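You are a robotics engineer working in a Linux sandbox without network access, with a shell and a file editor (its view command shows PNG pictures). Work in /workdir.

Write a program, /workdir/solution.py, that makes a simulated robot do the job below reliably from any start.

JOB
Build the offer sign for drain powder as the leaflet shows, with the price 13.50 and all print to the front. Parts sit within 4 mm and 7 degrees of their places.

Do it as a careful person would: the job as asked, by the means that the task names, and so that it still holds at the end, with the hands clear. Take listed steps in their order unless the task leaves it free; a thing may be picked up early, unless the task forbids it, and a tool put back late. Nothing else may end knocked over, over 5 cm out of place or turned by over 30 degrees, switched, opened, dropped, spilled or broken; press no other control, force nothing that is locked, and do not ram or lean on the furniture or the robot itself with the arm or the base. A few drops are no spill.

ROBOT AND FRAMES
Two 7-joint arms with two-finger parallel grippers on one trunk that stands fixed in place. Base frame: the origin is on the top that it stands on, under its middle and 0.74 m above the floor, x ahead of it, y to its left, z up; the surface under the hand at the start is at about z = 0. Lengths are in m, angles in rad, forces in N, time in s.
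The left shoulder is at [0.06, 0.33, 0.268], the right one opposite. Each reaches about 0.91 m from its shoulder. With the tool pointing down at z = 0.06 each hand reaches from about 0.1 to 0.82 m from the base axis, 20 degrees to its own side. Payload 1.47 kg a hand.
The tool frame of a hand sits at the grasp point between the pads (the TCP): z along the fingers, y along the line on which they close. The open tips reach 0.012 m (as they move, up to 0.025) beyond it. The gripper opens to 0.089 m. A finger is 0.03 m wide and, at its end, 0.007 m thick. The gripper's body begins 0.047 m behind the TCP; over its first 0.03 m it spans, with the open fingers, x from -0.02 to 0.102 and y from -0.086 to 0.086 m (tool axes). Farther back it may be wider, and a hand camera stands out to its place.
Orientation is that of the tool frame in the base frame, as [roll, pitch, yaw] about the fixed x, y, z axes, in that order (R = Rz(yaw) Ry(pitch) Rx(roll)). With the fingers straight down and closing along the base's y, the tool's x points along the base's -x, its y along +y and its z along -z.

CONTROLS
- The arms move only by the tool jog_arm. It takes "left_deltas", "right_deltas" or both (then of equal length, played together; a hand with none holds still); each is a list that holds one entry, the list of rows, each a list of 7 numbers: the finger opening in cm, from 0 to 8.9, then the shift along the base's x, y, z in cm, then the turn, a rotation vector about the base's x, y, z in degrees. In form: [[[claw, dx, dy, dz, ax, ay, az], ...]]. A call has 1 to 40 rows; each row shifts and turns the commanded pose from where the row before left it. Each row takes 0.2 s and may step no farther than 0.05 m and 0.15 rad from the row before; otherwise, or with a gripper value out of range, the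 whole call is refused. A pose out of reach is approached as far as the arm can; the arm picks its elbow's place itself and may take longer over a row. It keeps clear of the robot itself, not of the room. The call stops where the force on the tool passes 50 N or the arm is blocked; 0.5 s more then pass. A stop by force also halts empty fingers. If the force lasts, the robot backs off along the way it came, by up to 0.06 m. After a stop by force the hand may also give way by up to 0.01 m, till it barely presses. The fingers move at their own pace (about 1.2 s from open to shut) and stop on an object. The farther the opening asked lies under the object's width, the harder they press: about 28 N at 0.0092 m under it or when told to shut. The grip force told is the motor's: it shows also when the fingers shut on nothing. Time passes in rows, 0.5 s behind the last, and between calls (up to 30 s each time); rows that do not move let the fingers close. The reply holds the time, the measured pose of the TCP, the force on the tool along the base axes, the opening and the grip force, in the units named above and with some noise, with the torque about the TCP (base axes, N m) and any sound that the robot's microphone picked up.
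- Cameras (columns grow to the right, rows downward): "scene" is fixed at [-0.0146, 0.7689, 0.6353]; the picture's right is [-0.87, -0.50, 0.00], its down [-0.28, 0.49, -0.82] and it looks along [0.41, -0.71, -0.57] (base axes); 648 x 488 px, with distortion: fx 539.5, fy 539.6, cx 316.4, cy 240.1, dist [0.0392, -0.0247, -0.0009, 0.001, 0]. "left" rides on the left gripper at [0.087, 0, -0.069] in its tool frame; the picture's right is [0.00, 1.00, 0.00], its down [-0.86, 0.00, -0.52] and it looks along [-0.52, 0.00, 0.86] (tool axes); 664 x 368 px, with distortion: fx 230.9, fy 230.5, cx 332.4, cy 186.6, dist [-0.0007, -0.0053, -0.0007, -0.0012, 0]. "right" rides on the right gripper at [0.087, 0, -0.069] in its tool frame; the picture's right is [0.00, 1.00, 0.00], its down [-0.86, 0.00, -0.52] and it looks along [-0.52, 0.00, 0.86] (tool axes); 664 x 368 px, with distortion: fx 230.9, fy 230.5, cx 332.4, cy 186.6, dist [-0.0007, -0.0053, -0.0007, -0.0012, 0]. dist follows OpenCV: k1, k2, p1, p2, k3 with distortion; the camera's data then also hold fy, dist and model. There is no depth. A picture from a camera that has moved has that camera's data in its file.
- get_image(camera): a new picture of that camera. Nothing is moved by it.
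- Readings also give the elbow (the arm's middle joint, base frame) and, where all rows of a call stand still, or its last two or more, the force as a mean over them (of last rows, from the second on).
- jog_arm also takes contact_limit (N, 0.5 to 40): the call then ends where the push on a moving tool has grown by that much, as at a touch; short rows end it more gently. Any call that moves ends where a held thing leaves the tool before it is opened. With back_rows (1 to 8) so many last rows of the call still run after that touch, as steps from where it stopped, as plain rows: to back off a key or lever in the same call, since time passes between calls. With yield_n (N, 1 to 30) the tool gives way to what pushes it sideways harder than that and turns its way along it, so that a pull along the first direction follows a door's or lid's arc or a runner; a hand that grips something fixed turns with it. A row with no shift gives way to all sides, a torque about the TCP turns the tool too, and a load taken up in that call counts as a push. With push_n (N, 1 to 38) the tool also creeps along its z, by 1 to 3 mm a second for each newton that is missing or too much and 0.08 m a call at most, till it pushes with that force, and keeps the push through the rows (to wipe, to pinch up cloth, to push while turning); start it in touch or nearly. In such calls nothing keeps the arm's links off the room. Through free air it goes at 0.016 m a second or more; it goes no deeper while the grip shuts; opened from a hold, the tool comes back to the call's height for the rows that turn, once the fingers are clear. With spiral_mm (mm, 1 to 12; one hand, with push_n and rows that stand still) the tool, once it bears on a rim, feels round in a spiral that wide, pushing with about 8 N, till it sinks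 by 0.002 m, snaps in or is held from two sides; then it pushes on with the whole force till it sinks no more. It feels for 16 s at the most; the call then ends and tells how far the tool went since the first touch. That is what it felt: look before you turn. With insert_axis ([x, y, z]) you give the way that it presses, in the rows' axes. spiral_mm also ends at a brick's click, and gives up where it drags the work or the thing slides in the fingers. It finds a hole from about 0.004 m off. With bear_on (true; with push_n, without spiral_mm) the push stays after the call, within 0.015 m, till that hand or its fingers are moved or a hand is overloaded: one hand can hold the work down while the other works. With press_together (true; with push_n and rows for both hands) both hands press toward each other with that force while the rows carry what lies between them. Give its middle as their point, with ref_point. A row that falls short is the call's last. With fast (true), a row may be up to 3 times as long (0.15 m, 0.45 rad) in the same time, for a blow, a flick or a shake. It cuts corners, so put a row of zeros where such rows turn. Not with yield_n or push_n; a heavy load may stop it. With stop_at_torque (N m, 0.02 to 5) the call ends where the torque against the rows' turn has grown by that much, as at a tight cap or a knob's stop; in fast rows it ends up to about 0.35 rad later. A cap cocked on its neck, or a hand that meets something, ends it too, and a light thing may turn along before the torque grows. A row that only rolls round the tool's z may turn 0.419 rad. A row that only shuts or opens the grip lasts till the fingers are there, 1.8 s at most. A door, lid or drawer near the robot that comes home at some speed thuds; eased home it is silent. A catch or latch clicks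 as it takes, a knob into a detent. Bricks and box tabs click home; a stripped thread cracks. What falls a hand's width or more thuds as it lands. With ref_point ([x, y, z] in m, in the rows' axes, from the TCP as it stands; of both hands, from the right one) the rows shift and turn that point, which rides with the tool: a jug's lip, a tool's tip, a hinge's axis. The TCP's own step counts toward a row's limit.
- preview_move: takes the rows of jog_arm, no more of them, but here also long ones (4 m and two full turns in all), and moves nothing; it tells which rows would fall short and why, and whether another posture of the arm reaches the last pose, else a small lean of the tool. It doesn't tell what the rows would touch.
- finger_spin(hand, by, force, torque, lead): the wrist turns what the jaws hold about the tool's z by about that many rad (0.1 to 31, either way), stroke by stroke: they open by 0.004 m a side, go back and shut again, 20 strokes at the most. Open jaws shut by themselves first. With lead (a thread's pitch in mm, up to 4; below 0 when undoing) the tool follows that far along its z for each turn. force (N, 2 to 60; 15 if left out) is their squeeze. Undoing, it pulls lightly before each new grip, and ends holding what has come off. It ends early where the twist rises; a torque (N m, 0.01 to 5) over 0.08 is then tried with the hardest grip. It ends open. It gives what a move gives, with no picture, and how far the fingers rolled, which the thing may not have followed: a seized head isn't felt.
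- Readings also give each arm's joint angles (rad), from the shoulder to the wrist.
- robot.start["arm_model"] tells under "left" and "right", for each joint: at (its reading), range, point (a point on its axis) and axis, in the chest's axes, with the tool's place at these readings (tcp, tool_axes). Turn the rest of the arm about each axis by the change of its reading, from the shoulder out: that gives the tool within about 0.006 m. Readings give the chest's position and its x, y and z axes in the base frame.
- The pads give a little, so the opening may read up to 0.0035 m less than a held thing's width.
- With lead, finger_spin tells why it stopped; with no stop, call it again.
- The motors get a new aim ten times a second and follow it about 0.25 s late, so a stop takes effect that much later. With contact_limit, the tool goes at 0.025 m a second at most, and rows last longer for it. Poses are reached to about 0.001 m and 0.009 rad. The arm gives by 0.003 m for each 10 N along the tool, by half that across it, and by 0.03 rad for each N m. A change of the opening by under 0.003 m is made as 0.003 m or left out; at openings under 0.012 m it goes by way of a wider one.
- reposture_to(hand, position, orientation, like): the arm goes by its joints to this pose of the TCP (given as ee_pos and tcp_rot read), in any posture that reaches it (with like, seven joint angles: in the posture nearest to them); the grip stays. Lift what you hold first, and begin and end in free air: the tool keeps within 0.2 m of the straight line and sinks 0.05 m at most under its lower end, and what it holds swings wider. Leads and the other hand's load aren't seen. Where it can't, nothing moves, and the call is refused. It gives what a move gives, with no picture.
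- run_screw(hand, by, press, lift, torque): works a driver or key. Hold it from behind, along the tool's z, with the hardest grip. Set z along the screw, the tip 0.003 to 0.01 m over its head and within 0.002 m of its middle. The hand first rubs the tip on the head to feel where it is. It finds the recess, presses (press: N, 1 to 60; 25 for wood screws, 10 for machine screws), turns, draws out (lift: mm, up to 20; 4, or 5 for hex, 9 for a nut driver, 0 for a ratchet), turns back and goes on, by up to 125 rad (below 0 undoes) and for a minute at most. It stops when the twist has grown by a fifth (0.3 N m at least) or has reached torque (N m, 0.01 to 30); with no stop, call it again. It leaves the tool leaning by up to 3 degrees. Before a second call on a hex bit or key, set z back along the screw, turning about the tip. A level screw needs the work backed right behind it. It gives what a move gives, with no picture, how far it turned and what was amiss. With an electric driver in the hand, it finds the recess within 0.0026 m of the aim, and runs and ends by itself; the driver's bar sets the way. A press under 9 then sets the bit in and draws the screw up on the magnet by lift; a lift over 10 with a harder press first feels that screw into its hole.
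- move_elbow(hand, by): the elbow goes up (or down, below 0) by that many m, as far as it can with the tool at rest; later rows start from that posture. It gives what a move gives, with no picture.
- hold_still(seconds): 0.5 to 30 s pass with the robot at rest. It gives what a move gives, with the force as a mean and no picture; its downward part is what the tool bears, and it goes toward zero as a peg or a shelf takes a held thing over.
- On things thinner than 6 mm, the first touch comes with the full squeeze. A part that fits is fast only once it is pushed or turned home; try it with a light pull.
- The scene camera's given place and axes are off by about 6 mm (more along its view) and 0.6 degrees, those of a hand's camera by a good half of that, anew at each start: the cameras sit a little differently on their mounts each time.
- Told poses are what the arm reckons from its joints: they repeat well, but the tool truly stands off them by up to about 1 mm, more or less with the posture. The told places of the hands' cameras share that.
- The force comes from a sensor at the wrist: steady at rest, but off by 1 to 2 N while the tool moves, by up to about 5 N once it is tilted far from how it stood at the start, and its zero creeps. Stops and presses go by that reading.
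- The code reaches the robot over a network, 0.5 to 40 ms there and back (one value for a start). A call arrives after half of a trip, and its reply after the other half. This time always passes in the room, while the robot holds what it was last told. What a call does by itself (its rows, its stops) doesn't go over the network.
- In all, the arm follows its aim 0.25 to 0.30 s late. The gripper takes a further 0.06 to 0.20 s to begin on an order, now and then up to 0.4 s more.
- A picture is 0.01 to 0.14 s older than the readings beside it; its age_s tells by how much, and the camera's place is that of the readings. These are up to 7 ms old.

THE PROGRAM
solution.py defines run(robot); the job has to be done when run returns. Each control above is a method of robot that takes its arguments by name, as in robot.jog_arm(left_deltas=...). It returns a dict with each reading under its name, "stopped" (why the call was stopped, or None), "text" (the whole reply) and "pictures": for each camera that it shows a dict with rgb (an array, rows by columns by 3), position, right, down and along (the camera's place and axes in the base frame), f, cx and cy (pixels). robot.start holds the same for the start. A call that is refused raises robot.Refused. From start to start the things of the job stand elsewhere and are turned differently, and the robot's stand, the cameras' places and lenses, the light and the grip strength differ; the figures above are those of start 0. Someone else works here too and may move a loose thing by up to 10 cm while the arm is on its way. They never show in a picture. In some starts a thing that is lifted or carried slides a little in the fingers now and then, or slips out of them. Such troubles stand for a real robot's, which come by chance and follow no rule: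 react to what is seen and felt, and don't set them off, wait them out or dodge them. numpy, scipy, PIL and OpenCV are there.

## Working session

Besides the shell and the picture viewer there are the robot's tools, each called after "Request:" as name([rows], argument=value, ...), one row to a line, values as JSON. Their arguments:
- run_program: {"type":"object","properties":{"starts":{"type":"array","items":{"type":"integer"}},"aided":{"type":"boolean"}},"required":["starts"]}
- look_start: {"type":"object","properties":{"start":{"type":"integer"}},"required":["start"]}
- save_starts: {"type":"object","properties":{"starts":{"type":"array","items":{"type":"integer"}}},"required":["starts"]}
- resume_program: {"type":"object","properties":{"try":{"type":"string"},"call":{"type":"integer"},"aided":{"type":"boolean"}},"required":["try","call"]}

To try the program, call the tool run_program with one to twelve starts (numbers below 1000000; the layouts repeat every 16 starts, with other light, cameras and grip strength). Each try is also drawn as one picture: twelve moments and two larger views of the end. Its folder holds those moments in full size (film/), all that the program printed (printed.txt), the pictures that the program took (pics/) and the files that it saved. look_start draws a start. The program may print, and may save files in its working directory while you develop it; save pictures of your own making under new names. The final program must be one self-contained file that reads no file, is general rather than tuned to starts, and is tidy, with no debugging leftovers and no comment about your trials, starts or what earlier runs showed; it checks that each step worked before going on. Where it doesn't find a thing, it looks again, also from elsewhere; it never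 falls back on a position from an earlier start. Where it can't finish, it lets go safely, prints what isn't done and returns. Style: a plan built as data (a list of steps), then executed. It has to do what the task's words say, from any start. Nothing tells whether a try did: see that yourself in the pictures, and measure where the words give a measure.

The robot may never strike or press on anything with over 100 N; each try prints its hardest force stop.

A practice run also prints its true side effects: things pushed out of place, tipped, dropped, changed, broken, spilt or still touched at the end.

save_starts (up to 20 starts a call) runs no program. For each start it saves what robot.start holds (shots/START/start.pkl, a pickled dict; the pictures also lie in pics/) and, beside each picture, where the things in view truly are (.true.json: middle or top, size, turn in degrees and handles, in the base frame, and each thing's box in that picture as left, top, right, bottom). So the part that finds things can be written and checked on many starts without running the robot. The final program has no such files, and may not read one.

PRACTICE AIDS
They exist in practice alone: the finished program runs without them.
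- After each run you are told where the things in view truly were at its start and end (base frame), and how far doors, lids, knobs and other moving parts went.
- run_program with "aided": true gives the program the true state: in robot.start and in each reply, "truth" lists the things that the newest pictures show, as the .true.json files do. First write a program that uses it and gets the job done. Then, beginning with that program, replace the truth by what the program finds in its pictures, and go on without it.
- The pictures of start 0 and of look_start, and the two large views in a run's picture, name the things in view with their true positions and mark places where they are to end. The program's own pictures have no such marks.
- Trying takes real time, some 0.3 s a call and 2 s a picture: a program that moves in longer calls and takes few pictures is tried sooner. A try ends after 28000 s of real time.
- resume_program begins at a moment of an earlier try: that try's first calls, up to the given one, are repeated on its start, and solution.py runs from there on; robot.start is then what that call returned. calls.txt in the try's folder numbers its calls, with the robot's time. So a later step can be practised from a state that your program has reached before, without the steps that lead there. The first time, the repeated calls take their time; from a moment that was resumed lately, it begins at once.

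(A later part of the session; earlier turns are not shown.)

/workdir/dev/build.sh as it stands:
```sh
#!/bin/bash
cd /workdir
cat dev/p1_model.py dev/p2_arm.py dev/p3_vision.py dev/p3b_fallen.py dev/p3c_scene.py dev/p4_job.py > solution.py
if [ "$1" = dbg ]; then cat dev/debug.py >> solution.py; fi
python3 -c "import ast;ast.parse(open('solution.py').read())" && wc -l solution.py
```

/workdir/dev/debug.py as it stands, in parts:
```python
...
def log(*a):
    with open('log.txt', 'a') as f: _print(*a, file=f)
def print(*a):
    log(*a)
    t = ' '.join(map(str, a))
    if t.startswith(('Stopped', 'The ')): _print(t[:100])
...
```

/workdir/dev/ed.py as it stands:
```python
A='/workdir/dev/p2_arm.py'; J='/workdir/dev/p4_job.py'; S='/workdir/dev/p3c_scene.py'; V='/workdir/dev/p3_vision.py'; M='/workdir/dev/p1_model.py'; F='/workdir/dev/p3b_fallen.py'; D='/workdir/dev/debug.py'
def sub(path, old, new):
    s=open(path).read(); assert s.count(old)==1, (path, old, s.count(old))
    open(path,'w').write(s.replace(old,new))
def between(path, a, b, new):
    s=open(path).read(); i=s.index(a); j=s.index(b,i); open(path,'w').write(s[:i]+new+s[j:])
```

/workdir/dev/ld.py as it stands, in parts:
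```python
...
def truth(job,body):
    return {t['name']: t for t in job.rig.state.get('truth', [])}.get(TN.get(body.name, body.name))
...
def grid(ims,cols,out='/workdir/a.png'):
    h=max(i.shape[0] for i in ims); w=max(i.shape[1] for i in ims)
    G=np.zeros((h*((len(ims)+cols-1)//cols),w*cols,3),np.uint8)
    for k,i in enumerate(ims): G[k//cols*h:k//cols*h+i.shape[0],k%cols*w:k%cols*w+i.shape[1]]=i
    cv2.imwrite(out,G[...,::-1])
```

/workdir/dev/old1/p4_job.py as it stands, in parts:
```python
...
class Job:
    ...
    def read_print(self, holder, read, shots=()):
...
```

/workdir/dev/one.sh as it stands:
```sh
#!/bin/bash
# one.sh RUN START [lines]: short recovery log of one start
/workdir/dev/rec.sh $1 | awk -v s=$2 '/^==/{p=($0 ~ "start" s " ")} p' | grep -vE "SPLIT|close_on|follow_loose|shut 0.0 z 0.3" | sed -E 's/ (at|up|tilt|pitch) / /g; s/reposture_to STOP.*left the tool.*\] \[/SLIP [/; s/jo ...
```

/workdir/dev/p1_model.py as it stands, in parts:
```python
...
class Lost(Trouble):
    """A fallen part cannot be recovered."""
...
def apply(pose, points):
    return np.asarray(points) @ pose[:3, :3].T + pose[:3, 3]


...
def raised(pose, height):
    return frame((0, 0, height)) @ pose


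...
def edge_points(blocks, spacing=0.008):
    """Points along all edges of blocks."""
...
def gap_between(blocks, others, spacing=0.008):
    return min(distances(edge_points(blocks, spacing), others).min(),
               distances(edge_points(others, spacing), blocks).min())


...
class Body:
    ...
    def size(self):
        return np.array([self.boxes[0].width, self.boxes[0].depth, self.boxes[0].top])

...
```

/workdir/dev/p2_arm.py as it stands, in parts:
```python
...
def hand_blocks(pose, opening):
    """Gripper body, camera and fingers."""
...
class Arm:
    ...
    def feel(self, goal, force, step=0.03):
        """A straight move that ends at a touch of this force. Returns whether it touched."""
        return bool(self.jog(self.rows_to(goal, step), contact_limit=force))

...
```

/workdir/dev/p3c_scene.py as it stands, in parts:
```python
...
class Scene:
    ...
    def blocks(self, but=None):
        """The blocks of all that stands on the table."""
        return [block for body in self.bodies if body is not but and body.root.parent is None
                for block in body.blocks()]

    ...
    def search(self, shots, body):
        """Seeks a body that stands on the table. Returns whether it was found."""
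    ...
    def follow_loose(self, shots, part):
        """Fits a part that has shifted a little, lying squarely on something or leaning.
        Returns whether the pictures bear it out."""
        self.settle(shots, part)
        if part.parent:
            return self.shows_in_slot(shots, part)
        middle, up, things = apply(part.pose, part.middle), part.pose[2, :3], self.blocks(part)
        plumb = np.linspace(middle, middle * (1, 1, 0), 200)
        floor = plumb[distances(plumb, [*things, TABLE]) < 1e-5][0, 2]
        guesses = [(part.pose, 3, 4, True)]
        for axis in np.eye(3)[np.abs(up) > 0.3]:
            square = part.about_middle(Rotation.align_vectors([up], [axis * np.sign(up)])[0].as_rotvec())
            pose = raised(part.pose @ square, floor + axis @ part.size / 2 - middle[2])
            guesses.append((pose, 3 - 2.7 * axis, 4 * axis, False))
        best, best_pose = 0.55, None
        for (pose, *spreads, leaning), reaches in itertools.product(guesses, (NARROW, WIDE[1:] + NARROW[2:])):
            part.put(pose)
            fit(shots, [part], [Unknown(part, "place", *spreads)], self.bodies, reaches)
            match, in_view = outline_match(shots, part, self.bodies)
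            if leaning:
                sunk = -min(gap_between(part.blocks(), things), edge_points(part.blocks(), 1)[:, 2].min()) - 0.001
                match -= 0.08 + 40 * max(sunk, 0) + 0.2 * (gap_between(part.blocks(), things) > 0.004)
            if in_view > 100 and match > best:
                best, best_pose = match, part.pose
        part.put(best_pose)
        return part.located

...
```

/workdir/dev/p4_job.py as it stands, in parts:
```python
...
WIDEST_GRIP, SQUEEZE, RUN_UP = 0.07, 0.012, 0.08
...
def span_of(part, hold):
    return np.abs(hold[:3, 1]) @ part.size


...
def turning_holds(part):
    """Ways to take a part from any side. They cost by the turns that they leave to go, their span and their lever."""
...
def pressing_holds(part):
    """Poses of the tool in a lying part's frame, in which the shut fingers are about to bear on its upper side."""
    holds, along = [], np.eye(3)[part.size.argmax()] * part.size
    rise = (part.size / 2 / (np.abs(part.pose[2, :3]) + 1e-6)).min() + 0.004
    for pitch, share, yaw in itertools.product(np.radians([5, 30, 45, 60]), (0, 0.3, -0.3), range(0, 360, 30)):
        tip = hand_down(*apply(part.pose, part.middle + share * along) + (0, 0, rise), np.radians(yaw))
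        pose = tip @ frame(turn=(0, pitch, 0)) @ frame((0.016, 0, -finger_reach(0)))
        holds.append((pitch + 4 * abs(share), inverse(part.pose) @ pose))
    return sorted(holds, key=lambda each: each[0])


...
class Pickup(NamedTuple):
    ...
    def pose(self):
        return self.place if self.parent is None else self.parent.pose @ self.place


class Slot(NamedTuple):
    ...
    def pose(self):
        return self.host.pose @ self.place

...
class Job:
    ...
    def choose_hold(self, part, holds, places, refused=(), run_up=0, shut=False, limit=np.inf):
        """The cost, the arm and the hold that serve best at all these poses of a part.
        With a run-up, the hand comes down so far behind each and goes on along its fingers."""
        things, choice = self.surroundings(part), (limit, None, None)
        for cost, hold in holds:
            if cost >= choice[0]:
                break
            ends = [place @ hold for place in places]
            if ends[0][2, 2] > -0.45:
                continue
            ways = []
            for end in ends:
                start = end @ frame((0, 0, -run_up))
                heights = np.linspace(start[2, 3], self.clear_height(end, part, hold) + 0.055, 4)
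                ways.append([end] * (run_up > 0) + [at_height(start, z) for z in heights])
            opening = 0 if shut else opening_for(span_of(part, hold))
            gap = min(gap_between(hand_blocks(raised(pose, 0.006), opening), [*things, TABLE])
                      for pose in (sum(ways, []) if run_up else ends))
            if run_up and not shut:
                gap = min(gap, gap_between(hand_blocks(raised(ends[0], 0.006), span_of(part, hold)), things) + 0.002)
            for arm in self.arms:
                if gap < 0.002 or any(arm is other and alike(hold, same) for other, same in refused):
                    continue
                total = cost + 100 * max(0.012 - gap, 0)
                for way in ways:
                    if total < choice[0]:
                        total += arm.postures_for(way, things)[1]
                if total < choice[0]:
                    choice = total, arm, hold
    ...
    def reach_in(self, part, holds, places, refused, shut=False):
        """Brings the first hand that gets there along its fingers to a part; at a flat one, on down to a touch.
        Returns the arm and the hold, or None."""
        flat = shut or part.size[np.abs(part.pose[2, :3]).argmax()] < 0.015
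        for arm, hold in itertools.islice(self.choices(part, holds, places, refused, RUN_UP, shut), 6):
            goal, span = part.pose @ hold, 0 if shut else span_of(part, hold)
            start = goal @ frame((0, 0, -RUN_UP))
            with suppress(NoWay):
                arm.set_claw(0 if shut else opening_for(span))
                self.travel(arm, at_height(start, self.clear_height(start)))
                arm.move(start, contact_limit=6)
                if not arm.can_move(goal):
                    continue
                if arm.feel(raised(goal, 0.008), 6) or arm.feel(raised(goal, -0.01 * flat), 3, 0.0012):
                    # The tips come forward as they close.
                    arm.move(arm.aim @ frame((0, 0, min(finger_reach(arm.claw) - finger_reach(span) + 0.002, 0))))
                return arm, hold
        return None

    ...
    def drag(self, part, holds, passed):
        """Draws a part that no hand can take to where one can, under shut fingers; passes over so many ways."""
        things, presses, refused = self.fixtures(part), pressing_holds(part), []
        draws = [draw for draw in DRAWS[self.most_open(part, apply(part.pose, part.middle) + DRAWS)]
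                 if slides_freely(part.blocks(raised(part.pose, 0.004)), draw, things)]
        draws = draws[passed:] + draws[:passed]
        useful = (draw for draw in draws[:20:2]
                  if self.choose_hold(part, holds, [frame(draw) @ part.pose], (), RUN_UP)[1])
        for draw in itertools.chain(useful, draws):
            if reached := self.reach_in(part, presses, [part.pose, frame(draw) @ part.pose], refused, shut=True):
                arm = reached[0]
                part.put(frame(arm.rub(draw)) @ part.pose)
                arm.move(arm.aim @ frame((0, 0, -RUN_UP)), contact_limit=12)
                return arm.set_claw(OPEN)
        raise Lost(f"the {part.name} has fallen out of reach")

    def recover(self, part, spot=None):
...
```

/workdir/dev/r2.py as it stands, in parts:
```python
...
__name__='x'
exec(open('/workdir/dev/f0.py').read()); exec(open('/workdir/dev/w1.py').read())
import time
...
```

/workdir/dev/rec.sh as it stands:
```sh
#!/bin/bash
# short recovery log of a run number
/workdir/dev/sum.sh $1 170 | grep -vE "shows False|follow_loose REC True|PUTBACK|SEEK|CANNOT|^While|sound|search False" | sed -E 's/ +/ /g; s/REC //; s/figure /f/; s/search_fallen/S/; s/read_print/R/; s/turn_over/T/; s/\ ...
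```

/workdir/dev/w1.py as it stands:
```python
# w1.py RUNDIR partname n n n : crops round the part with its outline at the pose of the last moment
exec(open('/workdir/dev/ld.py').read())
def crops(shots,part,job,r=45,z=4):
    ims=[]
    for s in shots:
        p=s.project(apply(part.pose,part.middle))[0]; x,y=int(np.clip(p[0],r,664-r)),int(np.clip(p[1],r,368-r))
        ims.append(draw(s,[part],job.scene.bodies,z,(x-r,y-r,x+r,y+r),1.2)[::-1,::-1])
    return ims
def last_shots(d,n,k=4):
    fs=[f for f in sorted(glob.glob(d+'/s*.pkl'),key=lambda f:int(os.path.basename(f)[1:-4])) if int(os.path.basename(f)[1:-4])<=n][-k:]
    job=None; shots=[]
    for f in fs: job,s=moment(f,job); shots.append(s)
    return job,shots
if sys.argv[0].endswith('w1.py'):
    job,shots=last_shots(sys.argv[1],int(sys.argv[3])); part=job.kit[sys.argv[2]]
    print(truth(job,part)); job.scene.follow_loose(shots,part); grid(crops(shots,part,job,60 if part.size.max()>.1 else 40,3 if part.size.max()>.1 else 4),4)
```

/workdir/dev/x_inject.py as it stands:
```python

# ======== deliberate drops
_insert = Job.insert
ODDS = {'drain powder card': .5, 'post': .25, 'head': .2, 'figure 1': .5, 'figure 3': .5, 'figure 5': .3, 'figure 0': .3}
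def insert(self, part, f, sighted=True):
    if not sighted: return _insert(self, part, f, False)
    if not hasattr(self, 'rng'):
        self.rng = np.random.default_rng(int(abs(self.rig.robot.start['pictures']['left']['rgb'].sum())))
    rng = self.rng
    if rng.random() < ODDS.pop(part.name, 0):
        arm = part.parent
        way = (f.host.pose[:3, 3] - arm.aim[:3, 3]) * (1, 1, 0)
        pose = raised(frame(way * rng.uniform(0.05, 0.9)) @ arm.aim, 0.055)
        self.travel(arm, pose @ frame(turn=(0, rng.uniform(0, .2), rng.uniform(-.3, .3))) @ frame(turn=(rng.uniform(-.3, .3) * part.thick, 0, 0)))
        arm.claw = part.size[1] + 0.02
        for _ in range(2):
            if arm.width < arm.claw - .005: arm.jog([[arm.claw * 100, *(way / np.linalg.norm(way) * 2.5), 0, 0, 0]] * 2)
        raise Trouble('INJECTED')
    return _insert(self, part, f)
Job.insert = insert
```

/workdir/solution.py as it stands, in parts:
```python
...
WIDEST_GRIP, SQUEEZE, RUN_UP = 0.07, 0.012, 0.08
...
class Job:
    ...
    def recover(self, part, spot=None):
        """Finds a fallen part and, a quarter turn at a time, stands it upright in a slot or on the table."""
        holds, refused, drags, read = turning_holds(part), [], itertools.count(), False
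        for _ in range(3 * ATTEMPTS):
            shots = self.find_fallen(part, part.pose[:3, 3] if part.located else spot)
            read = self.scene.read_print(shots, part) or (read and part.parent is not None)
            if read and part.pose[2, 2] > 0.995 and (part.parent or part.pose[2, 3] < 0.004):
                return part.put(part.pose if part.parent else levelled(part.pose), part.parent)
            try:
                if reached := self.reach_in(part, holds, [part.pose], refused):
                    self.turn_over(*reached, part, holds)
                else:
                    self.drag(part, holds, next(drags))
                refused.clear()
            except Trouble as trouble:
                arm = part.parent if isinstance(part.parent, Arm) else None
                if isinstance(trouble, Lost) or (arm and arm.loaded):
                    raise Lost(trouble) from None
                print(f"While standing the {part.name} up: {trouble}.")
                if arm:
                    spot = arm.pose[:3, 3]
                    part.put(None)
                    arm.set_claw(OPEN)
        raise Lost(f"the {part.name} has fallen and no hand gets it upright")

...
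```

```bash
cd /workdir; python3 dev/resume.py 044_start75:155:drain_powder_card 044_start82:235:figure_1
```

```text
2154 solution.py
044_start75 call 155 t 271.4
044_start82 call 240 t 391.3
```

Request:
resume_program(try="044_start75", call=155, aided=true)

```text
start 75: the program ran to its end; ended at 1226 s after 572 calls; force stops 2, the hardest at 50 N; side effects: none; picture: runs/045_start75/film.png
truly, at the start (base frame, m): sign post middle [0.119, -0.008, 0.066], turned -74.0 degrees; sign head middle [0.208, -0.347, 0.02], turned 71.0 degrees; figure one tile middle [0.301, 0.159, 0.038], turned -85.0 degrees; figure three tile middle [0.296, 0.213, 0.038], turned -85.0 degrees; figure five tile middle [0.224, 0.234, 0.038], turned -85.0 degrees; figure zero tile middle [0.238, 0.073, 0.038], turned -85.0 degrees; offer card middle [0.387, -0.406, 0.067], turned -93.0 degrees; drain powder card middle [0.323, -0.312, 0.036], turned -93.0 degrees; figure seven tile middle [0.305, 0.106, 0.038], turned -85.0 degrees; leaflet middle [0.596, -0.197, 0.133], turned -82.0 degrees; figure two tile middle [0.233, 0.126, 0.038], turned -85.0 degrees; figure holder middle [0.266, 0.156, 0.009], turned -85.0 degrees; figure eight tile middle [0.228, 0.18, 0.038], turned -85.0 degrees; card holder middle [0.354, -0.374, 0.011], turned -93.0 degrees; floor cleaner card middle [0.316, -0.432, 0.036], turned -93.0 degrees; sign base middle [0.27, -0.15, 0.021], turned -90.0 degrees
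truly, at the end (base frame, m): sign post middle [0.119, -0.008, 0.066], turned -74.0 degrees; sign head middle [0.208, -0.347, 0.02], turned 71.0 degrees; figure one tile middle [0.301, 0.159, 0.038], turned -85.0 degrees; figure three tile middle [0.296, 0.213, 0.038], turned -85.0 degrees; figure five tile middle [0.224, 0.234, 0.038], turned -85.0 degrees; figure zero tile middle [0.238, 0.073, 0.038], turned -85.0 degrees; offer card middle [0.387, -0.406, 0.067], turned -93.0 degrees; drain powder card middle [0.197, -0.193, 0.01], turned -90.0 degrees
Stopped: the drain powder card has fallen out of reach. Not done: resumed.
```

```bash
cd /workdir; dev/one.sh 045 75 70; grep -B2 -A2 "passed its limit" runs/045_start75/log.txt | cut -c1-220
```

```text
== 045_start75 0 done; stops 11 graze 0
 [21] R False 0.00 drain powder card [195 -192 8.9] [0 0.9 0.3] err [0 0.1 -0.1] 71/107
 [39] T left w52 31 left 2
 [40] shut 0.0401 z 0.0372
 [73] R False 0.00 drain powder card [194 -193 9] [0 1 0.3] err [-0.1 -0.2 0] 72/107
 [83] T right w52 30 left 2
 [84] shut 0.0401 z 0.0389
 [108] R False 0.00 drain powder card [194 -193 8.9] [0 1 0.3] err [-0.1 -0.3 -0.1] 72/107
 [126] T left w52 18 left 2
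 [127] shut 0.0405 z 0.0335
 [160] R False 0.00 drain powder card [195 -193 8.7] [0 0.9 0.3] err [0.1 -0.1 -0.3] 72/107
 [178] T left w52 18 left 2
 [179] shut 0.0405 z 0.0338
 [212] R False 0.00 drain powder card [195 -193 8.9] [0 0.9 0.3] err [0.1 -0.5 -0.1] 70/108
 [233] rub [-84 30 0] [-21 7.3 0] [-0.6 0.6 -0.9]
 [235] drag drain powder card [173 -186 8.9] [0 0.9 0.3] err [-21 6.8 -0.1] 70/108
 [279] S drain powder card [196 -193 7.6] [0 1 0.2] err [1.4 -0.5 -1.4] 78/108
 [299] R False 0.00 drain powder card [195 -193 8.9] [0 0.9 0.3] err [0.4 -0.8 -0.1] 71/108
 [317] T left w52 31 left 2
 [318] shut 0.0435 z 0.0412
 [351] R False 0.00 drain powder card [195 -193 9.1] [0 0.9 0.3] err [0.7 -0.7 0.1] 70/108
 [377] T left w52 20 left 2
 [378] shut 0.0401 z 0.0334
 [411] R False 0.00 drain powder card [196 -193 9.3] [0 0.9 0.4] err [-0.3 -0.7 -0.7] 69/108
 [432] rub [-112 41 0] [-20 7.8 0] [0.5 0.6 0.7]
 [434] drag drain powder card [175 -185 9.3] [0 0.9 0.4] err [-21 7.1 -0.7] 69/108
 [481] S drain powder card [197 -193 8.9] [0 1 0.3] err [0.2 -0.7 -1.1] 73/108
 [501] R False 0.00 drain powder card [197 -193 9.3] [0 0.9 0.3] err [0.2 -0.8 -0.7] 72/108
 [519] T left w52 30 left 2
 [520] shut 0.0401 z 0.0430
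 [553] R False 0.00 drain powder card [198 -194 1.6] [0 1 0] err [1.9 -1.8 -8.4] 90/108
Stopped: the drain powder card has fallen out of reach. Not done: resumed.
   [316] jog_arm STOP stopped in row 10 (left hand): the force on the tool changed by as much as  [ 0.1 -0.2  1.4] [ 186.  -191.7   37.3] w 0.0619 t 814.6
   [317] turn_over REC left w52 pitch 31 left 2
   [318] jog_arm STOP stopped in row 1 (left hand): the force on the tool passed its limit at 50  [-0.9  0.1  0.3] [ 188.2 -191.8   41.2] w 0.0435 t 816.7
   [318] shut 0.0435 z 0.0412
   [319] close_on False w 0.0619
--
   [518] jog_arm STOP stopped in row 10 (left hand): the force on the tool changed by as much as  [0.3 0.2 0.6] [ 188.7 -191.9   38. ] w 0.0619 t 1169.1
   [519] turn_over REC left w52 pitch 30 left 2
   [520] jog_arm STOP stopped in row 1 (left hand): the force on the tool passed its limit at 50  [ 0.3 -0.2  0.2] [ 191.1 -191.8   43. ] w 0.0401 t 1171.2
   [520] shut 0.0401 z 0.0430
   [521] close_on False w 0.0619
```

```bash
cd /workdir; cat > /tmp/b.py <<'EOF'
exec(open('/workdir/dev/w1.py').read())
import time
job,shots=last_shots('runs/045_start75',553); part=job.kit['drain powder card']
print(truth(job,part)); print(apply(part.pose,part.middle)*1000, part.pose[2,:3]*100)
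ims=crops(shots,part,job,55,3)
om=outline_match
def outline_match(s,b,bs):
    r=om(s,b,bs)
    if b is part: print('  match',np.round(r,2),apply(part.pose,part.middle)*1000,part.pose[2,:3]*100, gap_between(part.blocks(), job.scene.blocks(part))*1000, edge_points(part.blocks(), 1)[:, 2].min()*1000)
    return r
np.set_printoptions(precision=2)
print(job.scene.follow_loose(shots,part))
grid(ims+crops(shots,part,job,55,3),4)
EOF
OMP_NUM_THREADS=1 python3 /tmp/b.py; awk '/\[212\]/{p=1} p' runs/045_start75/log.txt | head -12 | cut -c1-200; python3 - <<'EOF'
import os,glob
fs=sorted(glob.glob('/workdir/runs/045_start75/s*.pkl'),key=os.path.getmtime)
print(len(fs))
EOF
grep -c . runs/045_start75/calls.txt; tail -3 runs/045_start75/calls.txt
```

```text
{'name': 'drain powder card', 'centre': [0.197, -0.193, 0.01], 'size': [0.1, 0.003, 0.052], 'yaw': -90.0, 'tilt': 108, 'foot_top_z': [0.0, 0.019]}
[ 197.2 -193.8    9.3] [ 0.4 95.  31.3]
  match [  0.83 643.38] [ 197.71 -193.84    9.29] [ 0.45 94.95 31.38] 0.6959878 -0.513942729436093
  match [  0.83 643.22] [ 197.7  -193.84    9.34] [ 0.42 94.89 31.56] 0.7794232 -0.5025207092247617
  match [  0.76 470.76] [ 198.91 -194.82    1.58] [  0. 100.   0.] 2.3174539 0.08230167928209098
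  match [  0.76 470.75] [ 198.93 -194.96    1.58] [  0. 100.   0.] 2.3235295 0.07623551660231802
  match [  0.18 691.42] [ 196.91 -193.07   26.1 ] [  0.  -0. 100.] 16.177263 0.09738114904617526
  match [  0.17 691.53] [ 197.04 -192.07   26.08] [ -0.  -0. 100.] 16.043152 0.07755277049612333
True
   [212] follow_loose REC True 4 shots 0.95
   [212] read_print REC False 0.00 drain powder card at [ 195.1 -193.5    8.9] up [0.  0.9 0.3] err [ 0.1 -0.5 -0.1] tilt 70/108
   [213] shut 0.0 z 0.3798
   [229] jog_arm STOP stopped in row 15 (left hand): the force on the tool changed by as much as  [-0.8  0.7  0.2] [ 194.2 -193.8   38.8] w 0.0 t 668.0
   [233] rub REC [-84.6  30.8   0. ] [-21.6   7.3  -0. ] [-0.6  0.6 -0.9]
   [235] drag REC drain powder card at [ 173.5 -186.2    8.9] up [0.  0.9 0.3] err [-21.5   6.8  -0.1] tilt 70/108
   [266] follow_loose REC False 4 shots 0.00
   [279] search_fallen REC drain powder card at [ 196.4 -193.5    7.6] up [-0.   1.   0.2] err [ 1.4 -0.5 -1.4] tilt 78/108
   [299] follow_loose REC True 4 shots 0.88
   [299] read_print REC False 0.00 drain powder card at [ 195.4 -193.8    8.9] up [0.  0.9 0.3] err [ 0.4 -0.8 -0.1] tilt 71/108
   [316] jog_arm STOP stopped in row 10 (left hand): the force on the tool changed by as much as  [ 0.1 -0.2  1.4] [ 186.  -191.7   37.3] w 0.0619 t 814.6
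   [317] turn_over REC left w52 pitch 31 left 2
56
723
721 1223.3 s reposture_to
722 1225.0 s reposture_to
723 1225.7 s jog_arm
```

View /workdir/a.png

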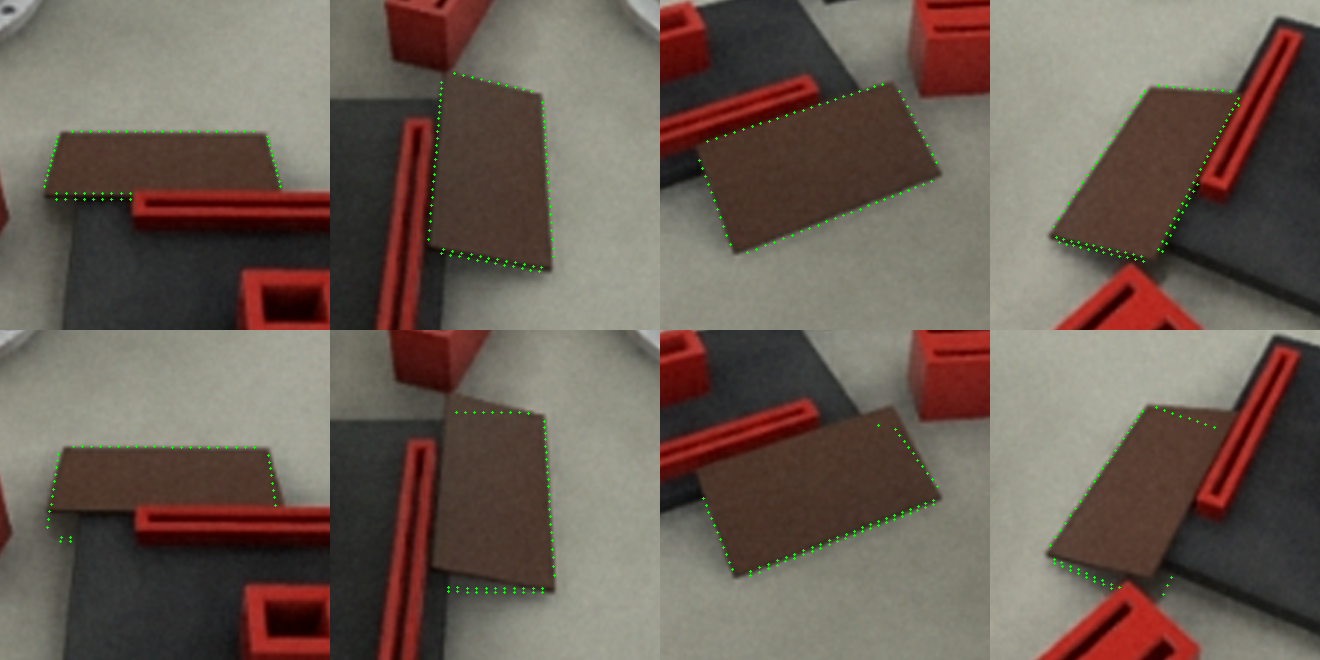

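```bash
cd /workdir; cat > /tmp/e.py <<'EOF'
exec(open('/workdir/dev/ed.py').read())
sub(S,"        best, best_pose = 0.55, None\n        for (pose, *spreads","        best, best_pose = 10, None\n        for (pose, *spreads")
sub(S,"""            if in_view > 100 and match > best:
                best, best_pose = match, part.pose
""","""            if in_view > 100 and (match - 0.5) * in_view > best:
                best, best_pose = (match - 0.5) * in_view, part.pose
""")
sub(J,"np.radians([5, 30, 45, 60]), (0, 0.3, -0.3)","np.radians([25, 45, 60]), (0, 0.3, -0.3)")
sub(J,"rise = (part.size / 2 / (np.abs(part.pose[2, :3]) + 1e-6)).min() + 0.004","rise = (part.size / 2 / (np.abs(part.pose[2, :3]) + 1e-6)).min()")
sub(J,"in which the shut fingers are about to bear on","in which the shut fingers bear on")
sub(J,"""            if run_up and not shut:
                gap = min(gap, gap_between(hand_blocks(raised(ends[0], 0.006), span_of(part, hold)), things) + 0.002)
""","""            if run_up:
                closed = hand_blocks(ends[0], 0) if shut else hand_blocks(raised(ends[0], 0.006), span_of(part, hold))
                gap = min(gap, gap_between(closed, things) + 0.002 * (not shut))
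""")
sub(J,"""            if ends[0][2, 2] > -0.45:
                continue
""","""            # Across a slope, the lower finger would meet the ground before a thin edge.
            askew = not shut and span_of(part, hold) > 0.02 and abs(ends[0][2, 1]) > 40 * part.size[1]
            if ends[0][2, 2] > -0.45 or askew:
                continue
""")
sub(J,"if arm.feel(raised(goal, 0.008), 6) or arm.feel(raised(goal, -0.01 * flat), 3, 0.0012):","if arm.feel(raised(goal, 0.01), 6) or arm.feel(raised(goal, -0.01 * flat), 3, 0.0012):")
sub(J,'''        raise Lost(f"the {part.name} has fallen out of reach")
''','''        if passed >= 2:
            raise Lost(f"the {part.name} has fallen out of reach")
''')
EOF
python3 /tmp/e.py; sed -n '/def drag/,/def recover/p' dev/p4_job.py
cat > /tmp/a.py <<'EOF'
exec(open('/workdir/dev/w1.py').read())
import time,re
np.set_printoptions(precision=2)
for d,n,name in [('045_start75',553,'drain powder card'),('043_start70',729,'figure 3'),('043_start70',758,'figure 3'),('043_start70',877,'figure 3'),('043_start61',443,'figure 1'),('043_start63',594,'figure 1'),('043_start70',699,'figure 3')]:
    k=int(re.search(r'\[%d\] follow_loose REC True (\d) shots'%n,open(f'runs/{d}/log.txt').read()).group(1))
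    job,shots=last_shots('runs/'+d,n,k); part=job.kit[name]; t0=time.time()
    r=job.scene.follow_loose(shots,part); job.scene.read_print(shots,part)
    holds=turning_holds(part)
    c,arm,hold=job.choose_hold(part,holds,[part.pose],(),RUN_UP)
    print(d,n,part.pose[:3,3],part.pose[2,:3],(apply(part.pose,part.middle)-truth(job,part)['centre'])*1000,arm and arm.side,round(time.time()-t0))
    if not arm:
        def reach_in(part,presses,places,refused,shut):
            c=job.choose_hold(part,presses,places,refused,RUN_UP,shut)
            print('   reach',(places[1]-places[0])[:3,3],c[0],c[1] and (c[1].side,(part.pose@c[2])[:3,2:].T)); 
            if c[1]: raise StopIteration
        job.reach_in=reach_in
        try: job.drag(part,holds,0)
        except (StopIteration,Lost) as e: print(repr(e),time.time()-t0)
EOF
OMP_NUM_THREADS=1 timeout 570 python3 /tmp/a.py 2>&1 | cut -c1-200 | tail -50
```

```text
    def drag(self, part, holds, passed):
        """Draws a part that no hand can take to where one can, under shut fingers; passes over so many ways."""
        things, presses, refused = self.fixtures(part), pressing_holds(part), []
        draws = [draw for draw in DRAWS[self.most_open(part, apply(part.pose, part.middle) + DRAWS)]
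                 if slides_freely(part.blocks(raised(part.pose, 0.004)), draw, things)]
        draws = draws[passed:] + draws[:passed]
        useful = (draw for draw in draws[:20:2]
                  if self.choose_hold(part, holds, [frame(draw) @ part.pose], (), RUN_UP)[1])
        for draw in itertools.chain(useful, draws):
            if reached := self.reach_in(part, presses, [part.pose, frame(draw) @ part.pose], refused, shut=True):
                arm = reached[0]
                part.put(frame(arm.rub(draw)) @ part.pose)
                arm.move(arm.aim @ frame((0, 0, -RUN_UP)), contact_limit=12)
                return arm.set_claw(OPEN)
        if passed >= 2:
            raise Lost(f"the {part.name} has fallen out of reach")

    def recover(self, part, spot=None):
045_start75 553 [ 0.17 -0.19  0.  ] [0.   0.95 0.32] [ 0.7  -0.84 -0.66] None 2
   reach [-0.08  0.03  0.  ] 0.5489970270338403 ('left', array([[-0.42, -0.  , -0.91],
       [ 0.19, -0.19,  0.04]]))
StopIteration() 4.494384765625
043_start70 729 [0.13 0.43 0.  ] [ 0. -1. -0.] [ 0.49 -0.29 -0.69] right 2
043_start70 758 [0.13 0.4  0.  ] [-0. -1. -0.] [ 1.03 -0.49 -0.8 ] None 10
   reach [-0.02  0.12  0.  ] 6.5243956781057 ('left', array([[-0.  , -0.87, -0.5 ],
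       [ 0.17,  0.38,  0.03]]))
StopIteration() 34.31440854072571
043_start70 877 [0.17 0.42 0.  ] [-0. -1. -0.] [ 0.37 -0.   -0.67] right 8
043_start61 443 [0.35 0.1  0.03] [-1.  0.  0.] [-1.65  0.04 -0.8 ] None 4
   reach [-0.03  0.16  0.  ] 2.782719928421737 ('right', array([[ 0.37,  0.21, -0.91],
       [ 0.35,  0.12,  0.08]]))
StopIteration() 13.669673681259155
043_start63 594 [0.41 0.18 0.03] [-1.  0. -0.] [ 0.81 -0.5  -0.56] left 4
043_start70 699 [0.21 0.4  0.  ] [ 0. -1. -0.] [ 0.49 -0.68 -0.8 ] None 8
   reach [-0.08  0.14  0.  ] 2.5515823202805983 ('left', array([[-0.42,  0.  , -0.91],
       [ 0.23,  0.38,  0.03]]))
StopIteration() 33.98686194419861
```

```bash
cd /workdir; cat > /tmp/e.py <<'EOF'
exec(open('/workdir/dev/ed.py').read())
sub(J,'''            try:
                if reached := self.reach_in(part, holds, [part.pose], refused):''','''            if part.size[[0, 2]].min() > WIDEST_GRIP and abs(part.pose[2, 1]) > 0.97:
                raise Lost(f"the {part.name} lies flat and is too wide for the fingers")
            try:
                if reached := self.reach_in(part, holds, [part.pose], refused):''')
EOF
python3 /tmp/e.py; dev/build.sh dbg; cat dev/x_inject.py >> solution.py; rm -f runs/04[45]_start7[1-46-9]/s*.pkl runs/044_start8[01]/s*.pkl
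```

```text
2160 solution.py
```

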